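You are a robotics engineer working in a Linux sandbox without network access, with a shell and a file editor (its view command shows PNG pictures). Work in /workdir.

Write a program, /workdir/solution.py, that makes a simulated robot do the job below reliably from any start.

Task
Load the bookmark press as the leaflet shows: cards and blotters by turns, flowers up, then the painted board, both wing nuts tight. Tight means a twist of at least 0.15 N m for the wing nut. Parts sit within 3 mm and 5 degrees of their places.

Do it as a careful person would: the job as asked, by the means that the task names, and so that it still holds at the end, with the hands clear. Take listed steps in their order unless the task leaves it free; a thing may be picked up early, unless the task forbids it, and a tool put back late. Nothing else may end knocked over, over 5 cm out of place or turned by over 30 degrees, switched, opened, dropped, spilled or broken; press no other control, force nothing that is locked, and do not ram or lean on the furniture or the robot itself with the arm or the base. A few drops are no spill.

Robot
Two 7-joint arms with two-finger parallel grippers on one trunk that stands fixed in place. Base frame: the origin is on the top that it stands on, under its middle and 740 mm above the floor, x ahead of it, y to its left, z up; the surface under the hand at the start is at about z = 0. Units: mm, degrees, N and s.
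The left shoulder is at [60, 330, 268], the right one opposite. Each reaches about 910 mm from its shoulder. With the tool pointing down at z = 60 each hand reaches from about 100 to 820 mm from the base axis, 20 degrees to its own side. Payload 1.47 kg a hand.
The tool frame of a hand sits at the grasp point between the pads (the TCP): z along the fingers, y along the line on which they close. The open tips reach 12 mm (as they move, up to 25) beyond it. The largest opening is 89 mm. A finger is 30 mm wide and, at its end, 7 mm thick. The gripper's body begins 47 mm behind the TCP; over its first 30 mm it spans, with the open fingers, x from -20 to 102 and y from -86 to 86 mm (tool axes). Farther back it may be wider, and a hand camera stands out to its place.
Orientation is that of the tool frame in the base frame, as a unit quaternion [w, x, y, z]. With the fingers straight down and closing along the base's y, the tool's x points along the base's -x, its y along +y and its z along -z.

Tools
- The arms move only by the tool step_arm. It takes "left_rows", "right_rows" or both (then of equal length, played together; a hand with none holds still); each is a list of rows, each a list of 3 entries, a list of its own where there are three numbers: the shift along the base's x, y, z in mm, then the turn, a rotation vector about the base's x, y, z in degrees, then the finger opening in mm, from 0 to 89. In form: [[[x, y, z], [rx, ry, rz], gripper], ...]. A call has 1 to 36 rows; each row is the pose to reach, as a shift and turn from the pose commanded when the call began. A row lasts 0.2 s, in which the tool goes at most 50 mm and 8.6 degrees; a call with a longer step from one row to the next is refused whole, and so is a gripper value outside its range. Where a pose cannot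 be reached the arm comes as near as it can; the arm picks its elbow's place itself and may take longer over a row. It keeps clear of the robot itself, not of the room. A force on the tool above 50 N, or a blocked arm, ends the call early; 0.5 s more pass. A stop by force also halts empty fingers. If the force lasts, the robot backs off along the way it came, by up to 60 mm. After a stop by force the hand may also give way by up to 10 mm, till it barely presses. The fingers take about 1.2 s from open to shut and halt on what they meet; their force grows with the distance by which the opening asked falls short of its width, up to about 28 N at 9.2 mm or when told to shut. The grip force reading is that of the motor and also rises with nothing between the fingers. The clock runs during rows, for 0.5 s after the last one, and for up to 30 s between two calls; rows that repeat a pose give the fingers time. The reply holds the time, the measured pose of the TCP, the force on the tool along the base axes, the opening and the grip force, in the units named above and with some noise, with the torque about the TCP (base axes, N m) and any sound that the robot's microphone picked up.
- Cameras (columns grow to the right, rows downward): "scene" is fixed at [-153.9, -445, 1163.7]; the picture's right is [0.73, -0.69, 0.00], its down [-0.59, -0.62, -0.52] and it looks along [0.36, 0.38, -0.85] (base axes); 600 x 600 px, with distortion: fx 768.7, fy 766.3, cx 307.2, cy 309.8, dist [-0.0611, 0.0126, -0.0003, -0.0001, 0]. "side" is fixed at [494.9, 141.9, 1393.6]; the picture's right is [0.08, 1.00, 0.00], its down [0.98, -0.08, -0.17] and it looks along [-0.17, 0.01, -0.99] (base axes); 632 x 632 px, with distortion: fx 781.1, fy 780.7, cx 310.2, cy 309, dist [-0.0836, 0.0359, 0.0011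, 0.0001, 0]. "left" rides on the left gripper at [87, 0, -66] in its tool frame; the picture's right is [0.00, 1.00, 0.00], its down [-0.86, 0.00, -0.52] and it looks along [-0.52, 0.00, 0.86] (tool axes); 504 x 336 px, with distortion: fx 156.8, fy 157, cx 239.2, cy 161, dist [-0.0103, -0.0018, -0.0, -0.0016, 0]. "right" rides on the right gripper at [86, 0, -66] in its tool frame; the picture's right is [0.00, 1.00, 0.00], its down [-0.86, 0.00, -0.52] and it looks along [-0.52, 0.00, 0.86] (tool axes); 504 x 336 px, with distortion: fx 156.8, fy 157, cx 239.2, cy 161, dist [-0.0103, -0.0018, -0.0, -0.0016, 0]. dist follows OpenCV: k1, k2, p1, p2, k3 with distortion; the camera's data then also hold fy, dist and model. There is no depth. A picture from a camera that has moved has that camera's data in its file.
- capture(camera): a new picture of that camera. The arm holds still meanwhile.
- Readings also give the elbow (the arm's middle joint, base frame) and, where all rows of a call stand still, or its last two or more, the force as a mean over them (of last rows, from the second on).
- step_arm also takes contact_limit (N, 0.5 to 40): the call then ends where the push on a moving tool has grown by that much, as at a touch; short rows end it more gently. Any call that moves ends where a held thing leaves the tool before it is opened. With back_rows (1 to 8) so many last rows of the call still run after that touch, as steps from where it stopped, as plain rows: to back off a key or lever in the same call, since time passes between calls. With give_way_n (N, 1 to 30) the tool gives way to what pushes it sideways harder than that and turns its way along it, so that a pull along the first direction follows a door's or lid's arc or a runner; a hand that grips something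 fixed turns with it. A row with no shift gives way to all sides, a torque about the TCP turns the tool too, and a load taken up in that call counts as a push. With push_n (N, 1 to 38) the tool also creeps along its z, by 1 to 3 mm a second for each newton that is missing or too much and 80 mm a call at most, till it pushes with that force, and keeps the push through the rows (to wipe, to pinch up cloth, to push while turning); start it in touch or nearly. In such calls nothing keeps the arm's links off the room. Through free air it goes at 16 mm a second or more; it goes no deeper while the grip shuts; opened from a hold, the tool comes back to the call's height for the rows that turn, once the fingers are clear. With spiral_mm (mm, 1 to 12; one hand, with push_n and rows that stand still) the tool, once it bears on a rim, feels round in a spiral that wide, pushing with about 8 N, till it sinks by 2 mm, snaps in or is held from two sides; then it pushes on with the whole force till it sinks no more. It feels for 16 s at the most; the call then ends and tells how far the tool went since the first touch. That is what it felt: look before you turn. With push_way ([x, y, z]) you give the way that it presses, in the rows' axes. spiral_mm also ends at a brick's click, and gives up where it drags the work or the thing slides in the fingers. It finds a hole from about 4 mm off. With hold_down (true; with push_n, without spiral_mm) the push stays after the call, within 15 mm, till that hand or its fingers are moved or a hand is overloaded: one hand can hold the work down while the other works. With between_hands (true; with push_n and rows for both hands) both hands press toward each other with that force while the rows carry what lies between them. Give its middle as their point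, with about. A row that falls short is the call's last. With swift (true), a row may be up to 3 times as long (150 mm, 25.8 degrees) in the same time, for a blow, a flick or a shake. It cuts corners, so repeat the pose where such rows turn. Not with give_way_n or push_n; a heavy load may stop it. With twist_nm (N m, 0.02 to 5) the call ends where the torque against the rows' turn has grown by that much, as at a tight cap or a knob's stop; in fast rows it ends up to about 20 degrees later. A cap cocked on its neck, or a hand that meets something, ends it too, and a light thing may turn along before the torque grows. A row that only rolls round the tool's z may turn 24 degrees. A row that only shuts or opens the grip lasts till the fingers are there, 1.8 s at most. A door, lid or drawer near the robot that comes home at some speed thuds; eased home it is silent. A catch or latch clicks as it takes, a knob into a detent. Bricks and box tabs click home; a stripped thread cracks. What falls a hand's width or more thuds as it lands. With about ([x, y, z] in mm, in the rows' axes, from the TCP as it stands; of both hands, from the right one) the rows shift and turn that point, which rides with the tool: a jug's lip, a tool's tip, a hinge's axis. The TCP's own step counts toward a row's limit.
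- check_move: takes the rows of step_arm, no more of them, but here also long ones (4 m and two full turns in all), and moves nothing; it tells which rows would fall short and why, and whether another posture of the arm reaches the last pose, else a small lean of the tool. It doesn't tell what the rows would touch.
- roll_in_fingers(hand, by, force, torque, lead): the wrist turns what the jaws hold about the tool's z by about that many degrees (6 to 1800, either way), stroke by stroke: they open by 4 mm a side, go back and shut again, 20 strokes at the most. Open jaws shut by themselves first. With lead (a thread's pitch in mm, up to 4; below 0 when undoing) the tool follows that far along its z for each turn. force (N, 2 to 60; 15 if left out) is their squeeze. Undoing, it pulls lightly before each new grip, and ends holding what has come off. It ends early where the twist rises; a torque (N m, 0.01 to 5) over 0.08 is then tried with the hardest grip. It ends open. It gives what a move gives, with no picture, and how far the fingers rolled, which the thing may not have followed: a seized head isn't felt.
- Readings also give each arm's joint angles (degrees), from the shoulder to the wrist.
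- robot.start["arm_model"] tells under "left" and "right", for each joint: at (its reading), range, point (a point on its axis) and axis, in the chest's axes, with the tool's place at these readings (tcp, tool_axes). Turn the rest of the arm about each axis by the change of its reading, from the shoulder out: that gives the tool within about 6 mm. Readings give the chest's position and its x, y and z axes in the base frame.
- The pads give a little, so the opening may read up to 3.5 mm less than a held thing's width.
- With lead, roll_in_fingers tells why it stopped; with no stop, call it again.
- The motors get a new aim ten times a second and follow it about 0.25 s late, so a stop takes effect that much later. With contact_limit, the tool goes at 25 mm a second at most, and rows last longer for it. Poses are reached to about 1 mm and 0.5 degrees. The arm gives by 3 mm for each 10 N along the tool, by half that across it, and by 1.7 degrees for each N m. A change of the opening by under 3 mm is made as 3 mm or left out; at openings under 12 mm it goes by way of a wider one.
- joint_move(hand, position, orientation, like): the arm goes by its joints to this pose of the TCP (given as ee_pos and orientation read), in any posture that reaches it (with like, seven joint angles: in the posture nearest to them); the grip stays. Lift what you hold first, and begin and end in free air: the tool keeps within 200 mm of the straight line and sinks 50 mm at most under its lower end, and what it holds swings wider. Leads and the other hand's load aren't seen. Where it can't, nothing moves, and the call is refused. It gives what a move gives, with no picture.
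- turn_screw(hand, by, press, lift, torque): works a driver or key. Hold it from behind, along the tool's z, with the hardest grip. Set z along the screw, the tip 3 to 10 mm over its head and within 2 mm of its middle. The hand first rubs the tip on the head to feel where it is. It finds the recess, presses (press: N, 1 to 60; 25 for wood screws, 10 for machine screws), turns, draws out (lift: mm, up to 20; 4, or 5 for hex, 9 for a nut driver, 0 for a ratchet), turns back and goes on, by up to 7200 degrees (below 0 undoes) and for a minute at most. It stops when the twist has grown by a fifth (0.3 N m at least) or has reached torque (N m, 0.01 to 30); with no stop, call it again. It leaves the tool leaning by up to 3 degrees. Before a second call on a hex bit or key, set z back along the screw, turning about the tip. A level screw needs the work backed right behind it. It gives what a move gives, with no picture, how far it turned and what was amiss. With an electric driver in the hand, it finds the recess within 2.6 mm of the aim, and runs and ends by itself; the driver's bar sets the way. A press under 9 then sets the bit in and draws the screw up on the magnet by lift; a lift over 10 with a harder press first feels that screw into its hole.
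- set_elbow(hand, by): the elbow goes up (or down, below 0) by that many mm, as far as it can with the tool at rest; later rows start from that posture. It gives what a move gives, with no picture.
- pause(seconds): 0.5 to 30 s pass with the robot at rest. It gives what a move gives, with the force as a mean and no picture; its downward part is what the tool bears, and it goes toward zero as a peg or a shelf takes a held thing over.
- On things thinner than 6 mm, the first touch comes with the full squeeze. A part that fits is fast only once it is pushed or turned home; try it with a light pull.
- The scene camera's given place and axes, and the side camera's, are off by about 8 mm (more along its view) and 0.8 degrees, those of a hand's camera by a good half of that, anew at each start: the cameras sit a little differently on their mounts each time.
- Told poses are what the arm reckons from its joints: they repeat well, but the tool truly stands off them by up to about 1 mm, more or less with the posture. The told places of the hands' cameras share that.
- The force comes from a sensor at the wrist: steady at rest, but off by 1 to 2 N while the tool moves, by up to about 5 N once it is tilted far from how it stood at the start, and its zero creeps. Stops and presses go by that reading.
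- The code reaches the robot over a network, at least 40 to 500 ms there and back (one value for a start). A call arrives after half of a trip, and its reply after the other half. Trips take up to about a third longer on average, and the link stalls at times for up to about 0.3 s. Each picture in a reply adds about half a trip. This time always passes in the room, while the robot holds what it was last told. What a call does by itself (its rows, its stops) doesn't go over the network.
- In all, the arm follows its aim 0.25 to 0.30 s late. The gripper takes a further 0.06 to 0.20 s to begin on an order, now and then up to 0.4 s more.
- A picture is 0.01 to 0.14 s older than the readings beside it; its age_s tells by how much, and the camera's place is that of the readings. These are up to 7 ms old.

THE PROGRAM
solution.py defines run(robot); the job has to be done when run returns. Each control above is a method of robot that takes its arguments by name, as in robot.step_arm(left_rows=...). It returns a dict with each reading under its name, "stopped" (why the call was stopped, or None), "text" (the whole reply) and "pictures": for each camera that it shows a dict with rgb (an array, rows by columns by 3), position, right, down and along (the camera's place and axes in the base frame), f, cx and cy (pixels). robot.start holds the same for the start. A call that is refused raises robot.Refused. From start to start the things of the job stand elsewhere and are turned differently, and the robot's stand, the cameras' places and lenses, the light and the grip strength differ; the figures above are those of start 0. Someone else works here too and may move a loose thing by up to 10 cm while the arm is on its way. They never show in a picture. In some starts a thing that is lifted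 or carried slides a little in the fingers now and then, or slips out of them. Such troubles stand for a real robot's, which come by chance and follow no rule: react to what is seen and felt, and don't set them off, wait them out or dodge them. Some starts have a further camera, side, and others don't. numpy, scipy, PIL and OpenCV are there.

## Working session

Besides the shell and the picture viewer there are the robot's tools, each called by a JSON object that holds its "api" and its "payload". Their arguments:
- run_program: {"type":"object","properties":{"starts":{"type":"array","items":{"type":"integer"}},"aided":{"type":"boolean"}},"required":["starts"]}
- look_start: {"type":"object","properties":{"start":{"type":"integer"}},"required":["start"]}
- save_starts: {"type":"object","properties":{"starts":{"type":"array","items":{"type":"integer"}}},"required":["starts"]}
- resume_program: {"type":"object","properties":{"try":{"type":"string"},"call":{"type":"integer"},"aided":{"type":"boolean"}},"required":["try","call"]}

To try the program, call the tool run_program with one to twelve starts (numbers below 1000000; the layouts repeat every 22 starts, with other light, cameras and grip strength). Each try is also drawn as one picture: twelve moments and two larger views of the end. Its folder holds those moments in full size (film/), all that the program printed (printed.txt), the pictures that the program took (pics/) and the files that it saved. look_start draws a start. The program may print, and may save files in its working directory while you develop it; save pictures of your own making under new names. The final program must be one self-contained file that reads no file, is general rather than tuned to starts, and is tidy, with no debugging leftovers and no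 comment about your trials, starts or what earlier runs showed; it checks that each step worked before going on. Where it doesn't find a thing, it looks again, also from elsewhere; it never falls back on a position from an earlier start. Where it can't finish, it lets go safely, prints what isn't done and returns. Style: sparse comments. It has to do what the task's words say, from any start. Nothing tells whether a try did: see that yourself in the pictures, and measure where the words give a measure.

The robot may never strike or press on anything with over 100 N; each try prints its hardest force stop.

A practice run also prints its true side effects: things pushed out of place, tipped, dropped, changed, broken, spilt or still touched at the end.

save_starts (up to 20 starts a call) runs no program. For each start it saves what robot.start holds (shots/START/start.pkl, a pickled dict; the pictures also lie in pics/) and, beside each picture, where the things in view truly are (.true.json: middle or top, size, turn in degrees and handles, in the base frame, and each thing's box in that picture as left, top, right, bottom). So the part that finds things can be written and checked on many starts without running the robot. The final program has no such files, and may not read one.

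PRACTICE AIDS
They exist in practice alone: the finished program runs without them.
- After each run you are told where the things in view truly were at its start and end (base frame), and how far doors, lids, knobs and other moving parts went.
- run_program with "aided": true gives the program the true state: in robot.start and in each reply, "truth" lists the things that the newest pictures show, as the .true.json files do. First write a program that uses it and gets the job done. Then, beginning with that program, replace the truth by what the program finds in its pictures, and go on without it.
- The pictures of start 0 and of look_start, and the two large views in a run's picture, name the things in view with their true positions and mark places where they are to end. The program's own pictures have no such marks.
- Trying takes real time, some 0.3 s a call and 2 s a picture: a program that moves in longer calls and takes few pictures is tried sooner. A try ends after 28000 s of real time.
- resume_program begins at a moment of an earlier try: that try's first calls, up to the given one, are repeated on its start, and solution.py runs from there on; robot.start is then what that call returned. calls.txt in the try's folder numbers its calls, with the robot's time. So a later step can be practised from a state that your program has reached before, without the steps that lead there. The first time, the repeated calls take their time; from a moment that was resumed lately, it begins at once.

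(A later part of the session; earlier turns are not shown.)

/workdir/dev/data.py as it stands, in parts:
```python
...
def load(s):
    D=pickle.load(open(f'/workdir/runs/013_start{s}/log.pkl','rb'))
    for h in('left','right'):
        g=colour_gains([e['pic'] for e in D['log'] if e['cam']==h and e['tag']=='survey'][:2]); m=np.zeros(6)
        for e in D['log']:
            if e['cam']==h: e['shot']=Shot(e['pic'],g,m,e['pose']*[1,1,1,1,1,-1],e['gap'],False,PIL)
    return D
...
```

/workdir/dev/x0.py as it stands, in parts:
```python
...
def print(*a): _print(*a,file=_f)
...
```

```bash
cd /workdir && cat dev/src/g_job.py
```

```text
# ---------------------------------------------------------------- the job

TIP_DEPTH = {"base": 12.0, "card": 9.0, "daisy": 8.0, "fern": 8.0, "board": 9.0}
# grasps in a sheet's frame: both ways round, from its middle toward the camera's end, the last one leaning
GRASPS = compose(offset(yaw=[[0], [180]]), offset(np.r_[-4:-75:-10, -74], pitch=[0] * 8 + [-20])).reshape(-1, 6)
PAD_CORNERS = grid([-PAD_HALF, PAD_HALF], [-HALF_WIDTH, HALF_WIDTH], [-tip_reach(SHEET_HOLD)])
# the outer sides of the fingers on their way to a sheet's edges
FINGERS = np.vstack([grid([-PAD_HALF, 0, PAD_HALF], [-y, y], [z])
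                     for y, z in ((28, -21.8), (34, -19.5), (41, -19.5), (50, 5), (60, 15))])
GRASP_COSTS = length(GRASPS[:, :2]) / 60 - GRASPS[:, 4] / 25
# a sunflower spiral round the measured place of the bolts
THREADING_SHIFTS = [offset(*0.5 * np.sqrt(k) * heading(137.5 * k)) for k in range(12)]
SURVEY = ((330, 480, 235), (340, 250, 235), (310, 20, 235), (190, 30, 170))
WING_GRIP_HEIGHT = 34.0
STEEPEST_PITCH, LOWEST_PITCH = 65.0, -29.0
TIGHT, TIGHT_ENOUGH = 0.28, 0.2


class Job:
    def __init__(self, robot):
        self.room = Room(robot.start)
        self.refused = robot.Refused
        self.arms = left, right = [Arm(robot, side, self.room) for side in ("left", "right")]
        left.other, right.other = right, left
        self.layers = 0
        self.sheets, self.nuts, self.press_shots = {}, [], []
        self.surveys, self.stale, self.setbacks = 0, True, 0
        self.origin, self.stray, self.felt_sheet = None, None, None
        self.started = set()
        self.random = np.random.default_rng(0)

    def steps(self):
        yield "finding the press and making room for the hands", self.ready_press
        yield "taking the painted board off the blotters", self.clear_blotters
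        for number in range(1, len(STACK)):
            yield f"layer {number} ({STACK[number]})", partial(self.load_up_to, number)
        for name, end in (("first", -1), ("second", 1)):
            yield f"the {name} wing nut", partial(self.fasten, end)

    def persist(self, step, tries=12):
        self.stray = None
        for self.setbacks in range(tries):
            try:
                self.let_go()
                if self.stale:
                    self.clear_press()
                    self.survey()
                return step()
            except (Trouble, self.refused) as trouble:
                dbg('TROUBLE', trouble)
                if self.setbacks == tries - 1:
                    raise
                print(f"Looking again: {trouble}.")
                self.stale = True

    def whim(self, *shape):
        """Random costs that grow with each setback, so that a failed choice isn't made again and again."""
        return 0.5 * min(self.setbacks, 6) * self.random.random(shape)

    def let_go(self):
        """Puts down whatever a hand still holds."""
        for arm in self.arms:
            if arm.load:
                arm.stay(3)
            if arm.load and self.holds(arm):
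                if arm.load == "nut":
                    arm.approach(self.nut_spots(arm, np.arange(0, 360, 45)) + offset(z=70))
                    arm.sink(20)
                else:
                    self.set_aside(arm, back=True)
            if arm.load or arm.asked_gap < NUT_OPEN:
                self.release(arm, max(NUT_OPEN, arm.gap + 18))

    @staticmethod
    def holds(arm):
        return arm.gap > arm.asked_gap + 1.5

    def release(self, arm, gap):
        if arm.load:
            self.stray = arm.load, offset(*arm.pose[:2], 25, arm.pose[3])
        arm.load = None
        arm.grip(min(gap, WIDE_OPEN))
        arm.rise(30, 15)

    # ------------------------------------------------------------ finding things

    def survey(self):
        """Looks over the whole table, each time from other places."""
        shots = []
        for arm in sorted(self.arms, key=lambda arm: -length(arm.pose[:3] - arm.rest[:3])):
            arm.park()
            arm.grip(WIDE_OPEN)
            own = []
            for x, y, z in SURVEY:
                shifts = self.random.uniform(-1, 1, (12, 6)) * [25, 25, 15, 12, 5, 0]
                arm.approach(offset(x, arm.sign * y, z, arm.sign * -95, 22) + shifts, np.arange(12) / 20)
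                own.append(arm.shoot())
            if not self.surveys:
                arm.gains[:] = colour_gains(own[1:])
            shots += own
        self.surveys += 1
        self.room.learn(shots)
        spotted = {kind: [pose for pose in spot_sheets(shots, kind, top, MAP_LOW, MAP_HIGH, 7) if self.room.on_table(pose)]
                   for kind, top in (("base", 14), ("card", 22), ("daisy", 20), ("fern", 20), ("board", 28))}
        self.find_press(spotted)
        self.sheets = {kind: [pose for pose in spotted[kind] if sheet_distance(self.room.press, pose[None, :3]) > -15]
                       for kind in STACK[self.layers + 1:]}
        if self.stray and self.stray[0] in self.sheets:
            kind, place = self.stray
            self.sheets[kind] = sorted(self.sheets[kind], key=lambda pose: length(pose[:2] - place[:2])) + [place]
        self.nuts = self.nut_places(shots + self.press_shots)
        self.stale = False
        dbg('survey', {k: [p[[0, 1, 3]].round().tolist() for p in v] for k, v in self.sheets.items()})

    def nut_places(self, shots):
        """Where loose nuts may lie, the likeliest first."""
        press = self.room.press
        points = cells(MAP_LOW, MAP_HIGH, 2, 7)
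        points[..., 2] += press[2] * (sheet_distance(press, points) < 0)
        allowed = self.room.on_table(points) & (bolt_distance(press, points) > 10)
        for end in self.started:
            allowed &= length((points - to_world(press, [[end * HOLE_X, 0, 0]]))[..., :2]) > 24
        for pose in sum(self.sheets.values(), [press] * (self.layers < len(STACK) - 1)):
            allowed &= sheet_distance(pose, points) > 8
        return spot_nuts(shots, points, allowed, 8)

    def handiest(self, place):
        """The arm with more freedom above the place."""
        around = offset(*place[:2], 80, np.arange(0, 360, 30))
        return min(self.arms, key=lambda arm: np.minimum(arm.strain(around), 1.5).sum()
                   + length(place[:2] - arm.links.shoulder[:2]) / 100 + 2 * self.whim())

    @property
    def sheet_astray(self):
        return self.stray is not None and self.stray[0] in STACK[self.layers + 1:]

    def find_press(self, spotted):
        """Finds the press among the spotted sheets. While it is being loaded, its layers are counted anew."""
        known, doubtful = self.room.press, self.sheet_astray or 0 < self.layers < len(STACK) - 1
        counts = [self.layers, self.layers + 1, self.layers - 1][:min(3, self.layers + 2) if doubtful else 1]
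        candidates = [pose for layers in counts for pose in spotted[STACK[layers]]]
        if known is not None:
            candidates = [known] + [pose for pose in candidates if 40 < length(pose[:2] - known[:2]) < 130]
        for pose in candidates[:5]:
            self.room.press = pose if known is None else offset(*pose[:3], known[3] + wrap(pose[3] - known[3], 180))
            arm = self.handiest(pose)
            with suppress(Trouble):
                self.measure_press(arm, 2 + doubtful, counts=counts)
                if doubtful:
                    self.count_layers(arm, self.room.press[2])
                return
        self.room.press = known
        if self.sheet_astray:
            self.count_layers(self.handiest(known), known[2])
        raise Trouble("the press is not to be seen")

    def measure_press(self, arm, views=2, yaw=None, counts=None):
        """Measures the press as this arm sees it. The first time, also the camera's mount."""
        for _ in range(3):
            guess = self.room.press
            points = to_world(guess, WHOLE_SHEET)
            if arm.calibrated:
                shots = arm.views(points, views, (110, 130, 150), yaw=yaw, turning=1.5 * (yaw is None))
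            else:
                shots = arm.views(points, 3, (190,), (0, 20), turning=1.5) + arm.views(points, 4, (75,), turning=1.5)
            if not any(self.read_press(arm, shots, layers) for layers in counts or [self.layers]):
                break
            if length(relative(guess, self.room.press)) < 20:
                arm.calibrated = True
                return self.room.press
        raise Trouble("the press is not as it should be")

    def read_press(self, arm, shots, layers):
        """Notes the press's pose if the pictures show it with so many layers."""
        press = fit_press(shots, layers, self.room.press, not arm.calibrated)
        if press is not None:
            dbg('press', arm.side, layers, press, '' if arm.calibrated else arm.mount, truth(arm, 'base'))
            self.room.press, self.press_shots = press, shots
        return press is not None

    def count_layers(self, arm, likely_height):
        """Tells by the height of the stack how many layers lie on it."""
        press = self.room.press
        height = self.touch(arm, press, likely_height)
        dbg('felt', round(height, 1), likely_height)
        arm.rise(50)
        misses = np.abs(height - TOPS) - (TOPS == likely_height)
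        if misses.min() > 1.2 or misses.argmin() > self.layers + 1:
            if height > TOPS[self.layers + 1]:
                self.felt_sheet = offset(*press[:2], height, press[3])
            raise Trouble("the stack is not as high as it should be")
        self.layers = int(misses.argmin())
        self.room.press = offset(*press[:2], TOPS[self.layers], press[3])

    # ------------------------------------------------------------ sheets

    @staticmethod
    def sheet_grasps(kind, sheet):
        """The ways to take a sheet by its long edges."""
        sheet = sheet - offset(roll=sheet[..., 5] * (np.abs(sheet[..., 5]) < 6))
        grasps = compose(sheet[..., None, :], GRASPS + offset(z=tip_reach(SHEET_HOLD) - TIP_DEPTH[kind]))
        return grasps + offset(z=np.maximum(0, 0.5 - to_world(grasps, PAD_CORNERS)[..., 2].min(-1)))

    def grasp_strains(self, arm, kind, sheet):
        return arm.strain(self.sheet_grasps(kind, sheet), SHEET_HAND)

    def plan_pick(self, kind, sheet, target=None, extra=0):
        """The better arm to take a sheet, perhaps to a target, and its cost of each grasp; or None."""
        plans = []
        for arm in self.arms:
            costs = GRASP_COSTS + extra + self.whim(len(GRASPS)) / 3
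            if target is not None:
                costs += np.tile(self.grasp_strains(arm, kind, target).reshape(2, -1).min(0), 2)
            least = (costs + self.grasp_strains(arm, kind, sheet)).min()
            plans.append((least + length(sheet[:2] - arm.links.shoulder[:2]) / 1000 + self.whim(), arm, costs))
        least, arm, costs = min(plans, key=lambda plan: plan[0])
        return (arm, costs) if np.isfinite(least) else None

    def close_in(self, arm, costs, kind, sheet):
        """Measures a sheet from two sides and goes above it; returns its pose and the grasp if it is still there."""
        for attempt in range(4):
            yaw = sheet[3] + GRASPS[(costs + self.grasp_strains(arm, kind, sheet)).argmin(), 3]
            shots = arm.views(to_world(sheet, WHOLE_SHEET), 2, (110, 130, 150), yaw=yaw)
            before, sheet = sheet, sheet_near(shots, kind, sheet, self.room.press)
            if sheet is None:
                raise Trouble(f"the {kind} is not where it was")
            dbg('sheet', sheet, truth(arm, kind, sheet))
            if sheet[2] < THICKNESS[kind] + 2:
                sheet[4:] = 0
            grasps = self.sheet_grasps(kind, sheet)
            prints = to_world(grasps, grid(np.arange(-18, 19, 3), [-41, -34, 34, 41], [-17]))
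            blocked = mosaic(shots, prints)[..., [WOOD, YELLOW, PINK]].sum(-1).mean(-1) * (THICKNESS[kind] < 5)
            arm.asked_gap = SHEET_OPEN
            grasp = grasps[arm.approach(grasps, costs + np.minimum(10 * blocked, 1.5), above=45)]
            dbg('grasp', relative(sheet, grasp), blocked)
            again, fit = fit_sheet([arm.shoot()], kind, sheet, FLAT, kind == "base")
            if fit > FAIR_FIT and length(relative(sheet, again)) < 4 or attempt and length(sheet[:3] - before[:3]) < 4:
                return sheet, grasp
        raise Trouble(f"the {kind} does not lie still")

    def pick_sheet(self, kind, sheet, plan=None):
        """Lifts a sheet; returns the arm that holds it."""
        plan = plan or self.plan_pick(kind, sheet)
        if plan is None:
            raise Trouble(f"the {kind} is out of reach")
        arm, costs = plan
        for _ in range(5):
            sheet, grasp = self.close_in(arm, costs, kind, sheet)
            free_side = self.pinch_sheet(arm, sheet, grasp)
            if self.lift_sheet(arm, kind, sheet):
                self.origin = sheet
                return arm
            if free_side.any() and kind != "base":
                sheet = self.drag_sheet(arm, sheet, 12 * free_side)
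        raise Trouble(f"the {kind} does not stay in the fingers")

    @staticmethod
    def pinch_sheet(arm, sheet, grasp):
        """Shuts the fingers on a sheet's edges if they get down to them, pressing meanwhile on what they rest on.
        Returns the direction away from the finger that bore more."""
        flat = sheet[2] < 7
        idle = touch = arm.moment
        if arm.feel(grasp + offset(z=2 * flat), 4.5, 4) or flat:
            arm.stay(6, push_n=5)
            touch = arm.moment
            if to_local(sheet, to_world(arm.pose, PAD_CORNERS))[:, 2].min() < 2:
                arm.asked_gap = SHEET_GRIP
                arm.stay(6, push_n=8)
        else:
            arm.grip(SHEET_GRIP)
        return np.sign((idle - touch) @ heading(grasp[3])) * heading(grasp[3] + 90)

    def lift_sheet(self, arm, kind, sheet):
        """Tells whether the pinched sheet came up; lets go if not."""
        arm.load, arm.held = kind, relative(arm.pose, sheet)
        if abs(arm.held[3]) > 90:
            arm.held = compose(arm.held, offset(yaw=180))
        arm.held *= [1, 0, 1, 0, 1, 0]
        if abs(arm.gap - SHEET_HOLD) < 2:
            arm.run(between([arm.aim, arm.aim + offset(z=25)], 10))
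            if self.holds(arm):
                return True
        self.release(arm, SHEET_OPEN)
        return False

    @staticmethod
    def touch(arm, place, height, yaws=(0, 180, 90, 270)):
        """Sets the nearly shut fingers down on something of about this height; returns the height that they feel."""
        reach = tip_reach(TOUCH_GAP)
        arm.grip(TOUCH_GAP)
        arm.approach(offset(*place[:2], BOLT_TOP + 10 + reach, place[3] + np.array(yaws)), np.array([0, 0, 1, 1]))
        if not arm.sink(height + 9 + reach, 4.5):
            arm.sink(reach, 1.5)
        return arm.pose[2] - reach

    def drag_sheet(self, arm, sheet, shift):
        """Slides a sheet along under the finger tips; returns about where it then lies."""
        self.touch(arm, sheet + offset(*10 * unit(shift)), sheet[2])
        arm.stay(3, push_n=5)
        arm.run(between([arm.aim, arm.aim + offset(*shift)], 3), push_n=5)
        arm.rise(40, 20)
        return offset(*sheet[:3] + shift, sheet[3])

    def clear_press(self):
        """Takes away a sheet that has fallen on the press or against it."""
        missed = False
        for _ in range(8 * self.sheet_astray):
            kind, arm = self.stray[0], self.handiest(self.room.press)
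            shots = arm.views(to_world(self.room.press, WHOLE_SHEET * [1.1, 2, 0]), 3, (130, 160), turning=1)
            self.read_press(arm, shots, self.layers)
            sheet = fit_fallen(shots, kind, self.room.press, STACK[self.layers])
            dbg('truly', truth(arm, kind, self.room.press if sheet is None else sheet), truth(arm, 'base'))
            sheet, self.felt_sheet = self.felt_sheet if sheet is None else sheet, None
            if sheet is None:
                return
            grasps = self.sheet_grasps(kind, sheet)
            grasps[:, 2] += self.room.overlap(to_world(grasps, FINGERS))
            bites = -to_local(sheet, to_world(grasps, PAD_CORNERS))[..., 2].reshape(-1, 2, 2).min(1).max(1)
            firm = bites > 1.2 + abs(sheet[5]) / 10
            plan = self.plan_pick(kind, sheet, extra=np.where(firm, np.maximum(0, 6 - bites) / 2, np.inf))
            dbg('bites', bites)
            if plan is None or missed and bites.max() < 5:
                self.part_from_press(arm, sheet)
                missed = False
                continue
            arm, costs = plan
            arm.asked_gap = SHEET_OPEN
            grasp = grasps[arm.approach(grasps, costs, above=55)]
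            dbg('grasp', relative(sheet, grasp))
            self.pinch_sheet(arm, sheet, grasp - offset(z=1))
            missed = not self.lift_sheet(arm, kind, sheet)
            if not missed:
                high = arm.aim + offset(z=45)
                arm.run(between([arm.aim, high, np.r_[high[:5], 0]], 10))
                self.set_aside(arm)
                return

    def part_from_press(self, arm, sheet):
        """Pushes the sheet off the press, or drags it away, or the press from it if there is more room for that."""
        press = self.room.press
        x, y, _ = to_local(press, sheet[:3])[0]
        points = to_local(press, to_world(sheet, sheet_points(0, (21, 7))))
        over = points[(np.abs(points[:, :2]) < [62, HALF_WIDTH + 2]).all(1) & (points[:, 2] > 1)]
        if len(over) and abs(y) > 22:
            way = np.sign(y) * heading(press[3] + 90)
            start = compose(press, offset(np.clip(over[:, 0].mean(), -48, 48), -14 * np.sign(y)))
            dbg('part sweep', relative(press, start))
            self.touch(arm, start, press[2], (90, 270, 0, 180))
            arm.rise(1.5)
            arm.feel(arm.aim + offset(*36 * way), 3, 8)
            arm.rise(40, 20)
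            return
        away = axes_of(press) @ [x - np.clip(x, -72, 72), y, 0]
        shift = unit(away) * max(28, 95 - length(away))
        fronts = [to_world(pose, sheet_points(0, (9, 1)) * [1, 0, 0]) + way + 32 * unit(way)
                  for pose, way in ((sheet, shift), (press, -shift))]
        blocked = (self.room.free_radius(np.array(fronts), []) == 0).mean(1) + self.whim(2) / 4
        dbg('part', shift, blocked)
        if blocked[0] + abs(sheet[5]) / 100 < blocked[1] + 0.2:
            self.drag_sheet(arm, sheet, shift)
        else:
            self.room.press = self.drag_sheet(arm, press, -shift)

    def sheet_in_hand(self, arm, freedom):
        """Measures the held sheet's pose in the hand's frame."""
        kind = arm.load
        if not self.holds(arm):
            raise Trouble(f"the {kind} slipped out")
        shot = arm.shoot()
        for shift in offset([0, 0, 0, 12, -12], pitch=[0, 12, -12, 0, 0]):
            guess = compose(arm.pose, arm.held * [1, 0, 1, 0, 1, 0] + shift)
            pose, fit = fit_outline([shot], kind, guess, freedom)
            if fit > FAIR_FIT:
                dbg('held', relative(arm.pose, pose), round(fit, 2))
                return relative(arm.pose, pose)
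        raise Trouble(f"the {kind} is askew in the fingers")

    def taken(self):
        sheets = sum(self.sheets.values(), [self.room.press])
        return [(pose, True) for pose in sheets if pose is not None] + [(place, False) for place in self.nuts[:3]]

    def sheet_spots(self, kind, near):
        """Free places on the table for a sheet, and their costs."""
        x, y, yaw = grid(np.arange(100, 600, 20), np.arange(-620, 601, 20), np.arange(0, 180, 15)).T
        spots = offset(x + near[0] % 20, y + near[1] % 20, THICKNESS[kind], yaw + near[3])
        room = self.room.free_radius(to_world(spots, grid(np.arange(-80, 81, 20), [0], [0])), self.taken()).min(1)
        costs = length(spots[:, :2] - near[:2]) / 300 + 3 * np.exp((45 - room) / 15)
        if self.room.press is not None:
            costs += 3 * np.exp(-sheet_distance(self.room.press, spots[:, :3]) / 100)
        order = np.argsort(costs)
        order = order[room[order] > 42][:900]
        if not len(order):
            raise Trouble(f"there is no free place for the {kind}")
        return spots[order], costs[order]

    def set_aside(self, arm, rate=lambda spots: 0, back=False):
        """Lays the held sheet on the table, or back where it lay; returns where."""
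        kind, origin, self.origin = arm.load, self.origin, None
        back &= origin is not None
        spots, costs = (origin[None], 0) if back else self.sheet_spots(kind, compose(arm.pose, arm.held))
        costs = np.tile(costs + rate(spots), 2)
        spots = np.vstack([spots, compose(spots, offset(yaw=180))])
        hands = compose(spots, inverse(arm.held))
        k = arm.approach(hands, costs + 3 * (GRASP_COSTS + self.grasp_strains(arm, kind, spots)).min(-1), above=25)
        if not self.holds(arm):
            raise Trouble(f"the {kind} slipped out")
        arm.sink(hands[k, 2] - 2, 3)
        self.release(arm, SHEET_OPEN)
        return spots[k]

    @staticmethod
    def bolt_strains(arm, press, end):
        """Hand poses on a bolt, each with the strain of a clockwise half turn from there."""
        x, y, _ = np.moveaxis(to_world(press, [[end * HOLE_X, 0, 0]]), -1, 0)
        hands = offset(x, y, BOLT_TOP + WING_GRIP_HEIGHT - 8, np.arange(0, 360, 30))
        strain = arm.strain(hands, NARROW_HAND)
        wrist = arm.links.natural(hands.reshape(-1, 6))[:, 6].reshape(strain.shape)
        midway = np.abs(np.roll(wrist, 3, -1))
        return hands, np.max([np.roll(strain, k, -1) for k in range(7)], 0) + np.where(midway < 75, midway / 1000, np.inf)

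    def press_strain(self, presses):
        ways = presses[..., None, :] + offset(z=30, yaw=[0, 180])
        laying = sum(arm.strain(ways, SHEET_HAND).min(-1) for arm in self.arms)
        return laying + sum(np.min([self.bolt_strains(arm, presses, end)[1].min(-1) for arm in self.arms], 0)
                            for end in (-1, 1))

    def ready_press(self):
        """Shifts the press, by as little as will do, if it stands too near the robot or the leaflet."""
        def rate(spots):
            far = (length(spots[:, :2] - press[:2]) > 46) | (np.abs(wrap(spots[:, 3] - press[3], 180)) > 20)
            return 3 * self.press_strain(spots) + 3 * far

        press = self.room.press
        dbg('press strain', self.press_strain(press))
        if self.press_strain(press) > 0.8:
            arm = self.pick_sheet("base", press)
            self.room.bare |= sheet_distance(press, self.room.points) < 8
            self.room.press = None
            arm.calibrated = arm.other.calibrated = False
            self.room.press = self.set_aside(arm, rate)
        for arm in self.arms:
            if not arm.calibrated:
                self.measure_press(arm)

    def loose(self, kind):
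        if not self.sheets[kind]:
            raise Trouble(f"no {kind} is to be seen")
        if self.setbacks > 1:
            self.sheets[kind].insert(0, self.sheets[kind].pop(self.setbacks % min(3, len(self.sheets[kind]))))
        return self.sheets[kind][0]

    def clear_blotters(self):
        board = self.loose("board")
        blotters = self.sheets["daisy"][:1] + self.sheets["fern"][:1]
        apart = len(blotters) == 2 and min(sheet_distance(b, to_world(board, PLAIN_PARTS)).min() for b in blotters) > 30
        if not apart and self.room.free_radius(to_world(board, grid([-80, 80], [-42, 42], [0])), []).min() == 0:
            arm = self.pick_sheet("board", board)
            self.sheets["board"] = [self.set_aside(arm)]
            shots = arm.views(to_world(board, PLAIN_PARTS), 1, (200,), (20,))
            for kind in ("daisy", "fern"):
                self.sheets[kind] = spot_sheets(shots, kind, 20, board[:2] - 330, board[:2] + 330, 1) or self.sheets[kind]

    def load_up_to(self, number):
        while self.layers < number:
            self.load_layer(self.layers + 1)

    def load_layer(self, number):
        kind = STACK[number]
        sheet = self.loose(kind)
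        target = self.room.press + offset(z=15)
        plan = self.plan_pick(kind, sheet, target)
        if plan is None:
            giver = self.pick_sheet(kind, sheet)
            plan = giver.other, GRASP_COSTS
            sheet = self.set_aside(giver, lambda spots: 3 * self.grasp_strains(giver.other, kind, spots)[:, 0])
        arm, costs = plan
        press = self.sight_press(arm)
        wrists = arm.links.natural(np.vstack([press, self.sheet_grasps(kind, sheet)]))[:, 6]
        self.pick_sheet(kind, sheet, (arm, costs + np.abs(wrists[1:] - wrists[0]) / 300))
        self.sheets[kind].pop(0)
        self.thread_sheet(arm, press)
        self.count_layers(arm, TOPS[number])
        if self.layers != number:
            raise Trouble(f"the {kind} is not on the stack")

    def sight_press(self, arm):
        """Measures the press from as near as the camera sees a held sheet, so that the errors of both cancel."""
        flips, lookout = offset(yaw=[0, 180]), offset(-4, 0, 20)
        hands = compose(self.room.press + flips, lookout)
        costs = (arm.strain(hands, SHEET_HAND) + np.minimum(arm.strain(hands + offset(z=70)), 2)
                 + np.abs(arm.links.natural(hands)[:, 6]) / 300 + self.whim(2) / 3)
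        flip = flips[costs.argmin()]
        press = self.measure_press(arm, yaw=hands[costs.argmin(), 3]) + flip
        hand = compose(press, lookout)
        arm.approach(hand[None], above=80 - hand[2])
        arm.sink(hand[2], 5)
        seen, fit = fit_outline([arm.shoot()], STACK[self.layers], press, KNOWN, True)
        dbg('sight', relative(press, seen), fit)
        return offset(*seen[:2], press[2], seen[3]) if fit > FAIR_FIT else press

    def thread_sheet(self, arm, press):
        """Brings both holes of the held sheet over the bolts and lets it down on the stack."""
        kind = arm.load
        thickness = THICKNESS[kind]
        over = offset(*press[:2], BOLT_TOP + thickness, press[3])
        arm.approach(compose(over, inverse(arm.held))[None], above=15)
        for shift in THREADING_SHIFTS:
            arm.held = self.sheet_in_hand(arm, PINCHED)
            hand = compose(compose(over, shift), inverse(arm.held))
            arm.move(hand + offset(z=9), 10)
            tips = to_world(hand, PAD_CORNERS)[:, 2].min()
            lowest = hand[2] - min(tips, BOLT_TOP) + press[2] + 1.5
            for depth in (7, 12):
                touched = arm.sink(max(lowest, hand[2] - depth), 1.5)
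                sheet = compose(arm.pose, self.sheet_in_hand(arm, TIPPED))
                dbg('threaded', shift[:2], depth, touched, relative(over, sheet), truth(arm, kind, sheet), truth(arm, 'base'))
                if to_world(sheet, HOLES - thickness * UP)[:, 2].max() < BOLT_TOP - 4.5:
                    arm.sink(lowest, 4, 5)
                    return self.release(arm, SHEET_OPEN)
                if touched:
                    break
            arm.move(hand + offset(z=18), 5)
        raise Trouble(f"the {kind} does not go over the bolts")
```

```bash
cd /workdir && sed -n 925,1075p runs/032_start115/out.txt | cut -c1-200 | sed 's/left hand out of reach, approached as far as the arm can/OOR/'
```

```text
  l 1122.6 [ 300.8 -217.2 74.8 79.77 -0.23 0.1 ] 88.3 [1.5, 0.6, 0.0] 0.01   
  elbow [ 73.6 34.8 -8.8 95. 6.4 50.9 -37.9] 0.8610654901821135
shot 124
  l 1125.8 [ 350. -192.5 75.9 120.1 0.06 0.1 ] 88.3 [1.3, 0.6, 0.3] 0.0   
  elbow [ 75. 35.4 -16.9 95.1 12.6 51.3 -6.8] 3.3652473651061996
shot 125
nut left [ 340. -285. 7.] [ 341.08 -279.61 0. 165.16 0. 0. ] [ 341.08 -279.61 9. ] 0.31 0.0 
  l 1129.5 [ 341. -280.9 59. 75.3 -0.25 -0.05] 50.4 [1.2, 0.7, 0.2] 0.01   
  elbow [ 70.1 51.7 -7.5 68.5 6.5 60.5 -42.6] 1.2769255064822573
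  l 1132.3 [ 341. -280.5 31.3 75.3 -0.25 -0.05] 50.4 [1.1, 0.9, 0.2] 0.01 {'contact_limit': 3}  
  l 1133.7 [ 340.9 -280.6 31.4 75.3 -0.25 -0.05] 36.0 [1.1, 1.0, 0.5] 0.01   
  l 1134.8 [ 340.9 -280.6 31.3 75.3 -0.25 -0.05] 49.9 [1.3, 0.8, 0.2] 0.01   
  l 1138.0 [ 340.4 -280.4 33.9 -15.06 0.26 0.2 ] 49.9 [1.1, 1.0, 0.2] 0.01   
  l 1139.6 [ 341.1 -280.7 34.7 -15.06 0.14 0.21] 2.9 [1.4, 0.3, 1.8] 0.01   
taken [ -0.13 -0.08 -34.7 -0. -0. -0. ] 
  l 1140.8 [ 341.1 -280.1 63. -15.06 0.16 0.33] 2.9 [1.3, 0.7, -0.3] 0.01   
  l 1145.1 [274.9 -44.7 106.4 112.43 -0.19 0.13] 2.9 [1.5, 0.7, 0.1] 0.0   
  l 1149.1 [ 208.1 190.7 107.5 -119.9 -0.03 -0.41] 2.9 [1.4, 0.7, 0.1] 0.01   
  elbow [ 42.8 -50.6 0.3 176.8 0.5 54.2 102.8] -0.21269494725942195
  l 1150.1 [ 208.2 190.8 92.5 -120. -0.1 -0.06] 2.9 [1.1, 0.8, 0.0] 0.01   
  l 1151.3 [ 208.2 190.7 92.7 -120. -0.26 -0.02] 2.9 [1.3, 0.9, 0.2] 0.01   
  l 1154.3 [ 208.1 191. 83.3 -120. -0. 0. ] 2.9 [1.0, 0.5, 0.4] 0.0 {'contact_limit': 3} stopped in row 12 (left hand): touch 
on bolt [-0.14 -0.14 -2.4 0. -0. -0. ]  
  l 1157.9 [209.2 191.4 82.8 59.59 0.26 0.01] 2.9 [0.7, 0.8, 5.9] 0.0 {'push_n': 5, 'twist_nm': 0.08}  
  l 1159.3 [208.2 190.7 87.1 60. 0.24 0.27] 3.1 [0.9, 1.0, -2.0] 0.02   
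  l 1160.5 [208.3 190.8 87.1 60. 0.14 0.21] 3.1 [0.9, 0.8, -1.8] 0.01   
pull 2.0  
  l 1161.7 [208.4 191.7 83.1 60. 0.1 0.06] 2.9 [0.8, 0.8, -1.4] -0.01   
  l 1163.1 [208.6 191.8 84.1 60. 0.1 0.06] 46.0 [1.3, 0.8, 0.2] 0.01   
  l 1165.4 [ 208.7 191.6 84.2 -119.9 0.16 -0.04] 46.0 [1.2, 0.9, 0.1] 0.01   
  l 1166.2 [ 208.8 191.7 85.1 -120.25 0.16 -0.04] 46.0 [1.4, 0.8, 0.2] 0.0   
  l 1167.8 [ 208.8 191.7 85. -120.25 0.16 -0.04] 2.9 [1.4, 0.8, 0.3] -0.02   
  l 1172.2 [209.1 190.3 84.3 60.26 0.21 -0.14] 2.9 [-1.9, 2.5, 10.5] 0.02 {'push_n': 10, 'twist_nm': 0.08}  
stroke 1 [ 0.05 -0.05 -0.04]  
  l 1173.6 [208.2 190.6 85.6 59.75 0.21 -0.14] 46.0 [1.0, 0.9, 0.1] 0.01   
  l 1176.0 [ 208.1 191.6 85.9 -119.9 0.14 0.21] 46.0 [1.3, 0.8, 0.1] 0.01   
  l 1176.8 [ 208. 191.3 84.4 -120.25 0.04 0.16] 46.0 [1.3, 0.6, 0.4] 0.0   
  l 1178.6 [ 208.1 191.2 84.4 -120.25 0.04 0.16] 2.9 [1.4, 0.4, 0.3] 0.01   
  l 1182.6 [208.9 190.2 83.9 60.26 0.16 -0.04] 2.9 [-1.0, 0.3, 9.2] 0.04 {'push_n': 10, 'twist_nm': 0.08}  
stroke 2 [ 0.08 -0.09 -0.09]  
  l 1184.0 [207.9 191.1 83.8 60.26 0.16 -0.04] 46.0 [1.3, 0.7, 0.2] 0.01   
  l 1186.4 [ 208.1 190.8 84.2 -119.74 -0. 0. ] 46.0 [1.6, 0.8, 0.4] 0.0   
  l 1187.2 [ 208.2 191. 82.9 -120.1 0.06 -0.1 ] 46.0 [1.3, 0.6, 0.3] 0.0   
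  l 1188.8 [ 208.2 190.9 82.9 -120.1 0.06 -0.1 ] 2.9 [1.3, 0.9, 0.1] -0.01   
  l 1192.8 [209. 191.3 82.4 60.1 0.11 -0.2 ] 2.9 [-0.9, 1.0, 9.0] 0.02 {'push_n': 10, 'twist_nm': 0.08}  
stroke 3 [ 0.11 -0.09 -0.19]  
  l 1194.2 [208.3 191.5 82.3 60.1 0.11 -0.2 ] 46.0 [1.1, 0.9, 0.2] 0.01   
  l 1196.5 [ 208.7 190.9 82.8 -119.59 0.21 -0.14] 46.0 [1.2, 0.9, 0.3] 0.0   
  l 1197.3 [ 208.6 190.9 82.7 -119.74 0.21 -0.14] 46.0 [1.2, 0.9, 0.2] 0.0   
  l 1198.9 [ 208.3 191.3 82.3 -119.84 0.14 0.21] 2.9 [1.1, 1.0, 0.1] -0.01   
  l 1202.9 [208.6 191. 81.5 60. 0.16 -0.04] 2.9 [-0.6, 0.7, 9.0] 0.02 {'push_n': 10, 'twist_nm': 0.08}  
stroke 4 [ 0.13 -0.1 -0.33]  
  l 1204.3 [208.6 191.1 81.4 60. 0.16 -0.04] 46.0 [1.3, 0.7, 0.2] 0.0   
  l 1206.7 [ 208.9 190.7 82.2 -119.59 -0.06 0.1 ] 46.0 [1.6, 0.7, 0.3] -0.01   
  l 1207.5 [ 208.5 191. 81.8 -119.9 -0.06 0.1 ] 46.0 [1.4, 0.6, 0.1] 0.0   
  l 1209.3 [ 208.5 191. 82.5 -119.9 -0.06 0.1 ] 2.9 [1.4, 0.5, 0.5] 0.0   
  l 1212.9 [208.7 191.2 81.7 59.9 0.03 -0.51] 2.9 [2.8, 3.2, 9.0] 0.03 {'push_n': 10, 'twist_nm': 0.08}  
stroke 5 [ 0.13 -0.11 -0.47]  
  l 1214.3 [208.7 191.1 81.6 59.9 -0.16 0.04] 46.0 [1.1, 0.7, 0.1] 0.0   
  l 1216.7 [ 208.2 191.3 81.9 -119.9 0.1 0.06] 46.0 [1.1, 1.0, 0.2] 0.0   
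  l 1217.5 [ 208.3 191.1 82. -120.1 0.16 -0.04] 46.0 [1.1, 0.9, 0.2] 0.0   
  l 1219.0 [ 208.3 191.2 81.9 -120.25 0.1 0.06] 2.9 [1.0, 0.8, 0.2] -0.01   
  l 1223.5 [208.4 191.1 81.2 59.75 0.06 -0.1 ] 2.9 [-0.8, -0.1, 9.5] 0.02 {'push_n': 10, 'twist_nm': 0.08}  
stroke 6 [ 0.14 -0.12 -0.63]  
  l 1224.8 [208.4 191.1 82.2 59.75 0.1 0.06] 46.0 [1.0, 0.8, 0.2] 0.0   
  l 1227.2 [ 207.6 191.1 82.6 -120.1 -0.06 0.1 ] 46.0 [1.0, 0.7, 0.1] 0.0   
  l 1228.0 [ 207.6 191.3 82.1 -120.15 -0.1 -0.06] 46.0 [1.2, 0.7, 0.0] 0.0   
  l 1229.8 [ 207.8 190.9 82.1 -120.15 -0.1 -0.06] 2.9 [1.3, 0.5, 0.0] -0.01   
  l 1233.8 [208.3 191.2 81.3 60.16 -0.2 -0.11] 2.9 [0.9, 4.6, 10.0] 0.02 {'push_n': 10, 'twist_nm': 0.08}  
stroke 7 [ 0.14 -0.14 -0.78]  
  l 1235.2 [207.9 191.6 82.8 59.75 -0.2 -0.11] 46.0 [1.2, 0.8, 0.1] 0.01   
  l 1237.6 [ 208. 190.7 82.8 -120. -0.14 -0.21] 46.0 [0.7, 0.6, 0.0] -0.01   
  l 1238.4 [ 208.3 191.1 82.2 -119.9 -0.4 -0.23] 46.0 [1.2, 0.7, 0.2] 0.01   
  l 1240.2 [ 208.3 191. 82.2 -120. 0.06 -0.1 ] 2.9 [1.2, 0.8, 0.2] 0.0   
  l 1244.6 [208.1 190.7 81.2 60. -0.04 -0.16] 2.9 [0.2, 1.4, 9.1] 0.02 {'push_n': 10, 'twist_nm': 0.08}  
stroke 8 [ 0.13 -0.17 -0.94]  
  l 1246.0 [208.1 190.7 81.2 60. -0.04 -0.16] 46.0 [1.4, 0.6, 0.0] 0.0   
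  l 1248.4 [ 208. 190.8 82.1 -119.9 0.26 0.02] 46.0 [1.1, 0.7, 0.1] -0.01   
  l 1249.2 [ 208.1 190.6 80. -120.1 0.06 -0.1 ] 46.0 [1.2, 0.8, 0.0] 0.0   
  l 1251.0 [ 208.1 190.6 80. -120.25 0.06 -0.1 ] 2.9 [1.2, 0.9, 0.4] -0.02   
  l 1255.0 [208.7 191.2 79.4 59.9 0.11 -0.2 ] 2.9 [-0.1, 0.5, 8.8] 0.01 {'push_n': 10, 'twist_nm': 0.08}  
stroke 9 [ 0.15 -0.17 -1.16]  
  l 1256.3 [208.6 191.1 79.7 59.9 -0.07 0.36] 46.0 [1.2, 0.7, 0.0] -0.01   
  l 1258.7 [ 208.6 191. 79.7 -119.74 0.06 -0.1 ] 46.0 [1.0, 0.5, 0.3] -0.01   
  l 1259.5 [ 208.4 191.1 79.5 -120. 0.06 -0.1 ] 46.0 [1.0, 0.7, 0.3] -0.01   
  l 1261.1 [ 208.3 191.1 79.3 -120.1 -0.07 0.36] 2.9 [0.6, 0.8, 0.0] -0.02   
  l 1265.1 [208.4 191.4 78.5 60.26 -0.04 -0.16] 2.9 [0.0, -0.3, 10.0] 0.02 {'push_n': 10, 'twist_nm': 0.08}  
stroke 10 [ 0.16 -0.16 -1.43]  
  l 1266.5 [207.9 191.7 78.1 59.75 -0.11 0.2 ] 46.0 [1.1, 0.6, 0.2] -0.01   
  l 1268.9 [ 208.4 191. 78. -120.1 -0.02 0.26] 46.0 [1.1, 0.5, 0.0] -0.01   
  l 1269.7 [ 208.3 191. 79. -120.41 0.04 0.16] 46.0 [1.0, 0.5, 0.0] -0.01   
  l 1271.5 [ 208.4 190.9 79. -120.41 0.04 0.16] 2.9 [1.3, 0.4, -0.1] -0.01   
  l 1275.5 [208.5 191.3 78.3 60.26 0.12 -0.2 ] 2.9 [0.6, 0.1, 10.0] 0.01 {'push_n': 10, 'twist_nm': 0.08}  
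stroke 11 [ 0.17 -0.15 -1.7 ]  
  l 1276.9 [208.2 191.4 78.7 59.75 -0.01 0.26] 46.0 [1.3, 0.6, -0.1] 0.0   
  l 1279.3 [ 208. 191.1 79. -119.74 -0.06 0.1 ] 46.0 [1.1, 0.7, 0.0] -0.01   
  l 1280.0 [ 208.2 191.1 79.3 -120.1 -0.21 0.14] 46.0 [1.2, 0.6, 0.0] 0.0   
  l 1281.6 [ 208.2 191.1 79.2 -120.16 -0.16 0.04] 2.9 [1.1, 0.4, 0.0] -0.03   
  l 1283.1 [ 207.9 191.2 79.1 -138.42 -0.04 0.11] 2.9 [0.6, 1.5, 0.7] 0.02 {'push_n': 10, 'twist_nm': 0.08} stopped in row 5 (left hand): the torque grew by the amount asked 
stroke 12 [ 0.17 -0.15 -1.7 ]  
  l 1284.1 [ 207.2 191.6 78.7 -138.53 -0.04 1.09] 2.9 [5.5, -1.8, 11.7] -0.02 {'push_n': 34}  ['OOR']
tighten -0.016954732510288065  
  l 1284.8 [ 207. 191.6 78.7 -138.53 0.06 1.13] 2.9 [4.7, 0.2, 14.9] -0.01 {'push_n': 34}  ['OOR']
tighten -0.006954732510288066  
  l 1285.6 [ 207. 191.5 78.6 -138.52 0.14 0.91] 2.9 [3.2, 1.6, 18.5] 0.01 {'push_n': 34}  ['OOR']
tighten 0.013045267489711933  
  l 1286.4 [ 207. 191.4 78.6 -138.52 0.14 0.91] 2.9 [2.8, 1.5, 18.6] 0.01 {'push_n': 34}  ['OOR']
tighten 0.013045267489711933  
  l 1287.2 [ 206.9 191.4 78.6 -138.52 0.14 0.91] 2.9 [2.8, 1.5, 18.7] 0.01 {'push_n': 34}  ['OOR']
tighten 0.013045267489711933  
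  l 1288.4 [ 207. 191.4 78.7 -139.14 0.17 0.19] 2.9 [0.8, 0.8, 0.3] -0.01 {'push_n': 10, 'twist_nm': 0.08} stopped in row 4 (left hand): the torque grew by the amount asked 
stroke 12 [ 0.06 -0.13 -2.15]  
  l 1289.4 [ 207.6 191.8 76.5 -139.14 0.01 0.62] 3.1 [-4.0, 1.0, 20.3] -0.01 {'push_n': 34}  ['OOR']
tighten -0.006954732510288066  
  l 1290.2 [ 207.7 191.7 76.4 -139.14 0.01 0.62] 3.1 [-3.4, 3.4, 23.9] 0.03 {'push_n': 34}  ['OOR']
tighten 0.033045267489711934  
  l 1291.0 [ 207.8 191.6 76.4 -139.14 0.12 0.66] 3.1 [-3.2, 3.1, 23.7] 0.05 {'push_n': 34}  ['OOR']
tighten 0.05304526748971194  
  l 1291.8 [ 207.9 191.6 76.4 -139.14 0.12 0.66] 3.1 [-3.0, 3.1, 23.7] 0.05 {'push_n': 34}  ['OOR']
tighten 0.05304526748971194  
  l 1292.6 [ 208. 191.5 76.4 -139.14 0.12 0.66] 3.1 [-2.7, 3.0, 23.6] 0.05 {'push_n': 34}  ['OOR']
tighten 0.05304526748971194  
  l 1294.9 [209.7 190.6 76.5 158.8 0.35 0.63] 2.9 [0.6, 0.5, 0.1] -0.04 {'push_n': 10, 'twist_nm': 0.08} stopped in row 6 (left hand): the torque grew by the amount asked 
stroke 12 [ 0.06 -0.13 -2.78]  
  l 1295.9 [208.8 191.2 76.5 158.58 0.75 0.91] 2.9 [3.0, -3.3, 10.4] -0.01 {'push_n': 34}  ['OOR']
tighten -0.006954732510288066  
  l 1296.7 [208.9 191.3 76.4 158.58 0.87 0.89] 2.9 [1.0, -2.5, 13.2] -0.02 {'push_n': 34}  ['OOR']
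tighten -0.016954732510288065  
  l 1297.5 [208.9 191.3 76.4 158.58 0.87 0.89] 2.9 [-1.3, -0.3, 17.9] 0.0 {'push_n': 34}  ['OOR']
tighten 0.003045267489711934  
  l 1298.2 [208.9 191.4 76.4 158.58 0.87 0.89] 2.9 [0.5, -1.4, 16.6] -0.01 {'push_n': 34}  ['OOR']
tighten -0.006954732510288066  
  l 1299.0 [209. 191.4 76.4 158.58 0.87 0.89] 2.9 [-0.6, -0.7, 16.9] 0.02 {'push_n': 34}  ['OOR']
tighten 0.023045267489711935  
  l 1300.2 [208.9 191.3 76.5 158.1 0.67 0.45] 2.9 [1.4, 0.2, 0.7] 0.06 {'push_n': 10, 'twist_nm': 0.08} stopped in row 4 (left hand): the torque grew by the amount asked 
stroke 12 [ 0.1 -0.1 -3.34]  
  l 1301.0 [208.6 191.4 76.5 157.99 1.03 0.5 ] 3.1 [4.4, -0.3, 9.3] 0.02 {'push_n': 34}  ['OOR']
tighten 0.023045267489711935  
  l 1301.8 [208.5 191.3 76.5 157.86 1.03 0.5 ] 2.9 [4.0, 0.6, 11.9] 0.01 {'push_n': 34}  ['OOR']
tighten 0.013045267489711933  
  l 1302.6 [208.5 191.3 76.5 157.86 1.03 0.5 ] 2.9 [3.3, 0.8, 12.2] 0.0 {'push_n': 34}  ['OOR']
tighten 0.003045267489711934  
  l 1303.4 [208.4 191.3 76.4 157.86 1.03 0.5 ] 2.9 [3.2, 0.5, 12.1] 0.01 {'push_n': 34}  ['OOR']
tighten 0.013045267489711933  
  l 1304.2 [208.4 191.3 76.4 157.86 1.03 0.5 ] 2.9 [2.8, 0.7, 12.2] -0.01 {'push_n': 34}  ['OOR']
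tighten -0.006954732510288066  
  l 1305.4 [208.3 191.1 76.5 157.85 0.99 0.27] 2.9 [0.9, 0.4, 0.6] -0.04 {'push_n': 10, 'twist_nm': 0.08} stopped in row 4 (left hand): the torque grew by the amount asked 
stroke 12 [ 0.08 -0.1 -3.87]  
  l 1306.2 [208.3 191.1 76.5 157.74 1.12 0.36] 2.9 [2.7, 1.1, 10.5] 0.0 {'push_n': 34}  ['OOR']
tighten 0.003045267489711934  
  l 1307.0 [208.3 191.1 76.5 157.74 1.12 0.36] 3.1 [1.5, 2.5, 14.0] 0.02 {'push_n': 34}  ['OOR']
```

```bash
cd /workdir && grep -l "push_n': 3[0-9].*out of reach" runs/*/out.txt; for d in runs/03[012]_start* runs/02[789]_start*; do echo -n "$d: "; grep -B6 "^on bolt" $d/out.txt 2>/dev/null| grep "elbow" | tr -d '[]' | awk '{printf "%s ", $5}'; echo; done; python - <<'E'
import pickle
s=pickle.load(open('shots/0/start.pkl','rb'))
print(s['arm_model']['left']['range']); print(list(s.keys()))
E
```

```text
runs/032_start115/out.txt
runs/030_start0: 
runs/030_start1: 
runs/030_start10: 
runs/030_start11: 
runs/030_start13: 
runs/030_start18: 
runs/030_start2: 
runs/030_start21: 
runs/030_start3: 
runs/030_start5: 
runs/030_start7: 
runs/030_start8: 
runs/031_start0: 
runs/031_start1: 
runs/031_start10: 
runs/031_start11: 
runs/031_start13: 
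runs/031_start16: 
runs/031_start19: 
runs/031_start21: 
runs/031_start4: 
runs/031_start5: 
runs/031_start7: 
runs/031_start8: 
runs/032_start110: 149.5 87.4 
runs/032_start111: 146.3 85. 
runs/032_start113: 121.8 90. 
runs/032_start115: 82.7 176.8 
runs/032_start118: 172.6 115.7 
runs/032_start119: 128.2 165.4 
runs/032_start120: 138. 110.2 
runs/032_start123: 122.6 146.6 
runs/032_start125: 157.9 125.1 
runs/032_start129: 132.9 161.9 
runs/032_start130: 141.5 112.2 
runs/032_start131: 98.6 146.6 
runs/027_start15: 
runs/027_start20: 
runs/027_start37: 
runs/027_start42: 
runs/028_start1: 
runs/028_start3: 
runs/029_start0: 
runs/029_start1: 
runs/029_start10: 
runs/029_start12: 
runs/029_start13: 
runs/029_start16: 
runs/029_start19: 
runs/029_start21: 
runs/029_start3: 
runs/029_start5: 
runs/029_start7: 
runs/029_start9: 
[[-175.0, 175.0], [-116.0, 118.0], [-175.0, 175.0], [-3.0, 181.0], [-175.0, 175.0], [-95.0, 178.0], [-175.0, 175.0]]
['stopped', 'text', 'time_s', 'left_ee_pos', 'left_orientation', 'left_ft_force', 'left_moment', 'left_finger_gap', 'left_grip_force', 'left_joint angles', 'left_elbow', 'right_ee_pos', 'right_orientation', 'right_ft_force', 'right_moment', 'right_finger_gap', 'right_grip_force', 'right_joint angles', 'right_elbow', 'chest position', 'chest axes', 'pictures', 'arm_model']
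```

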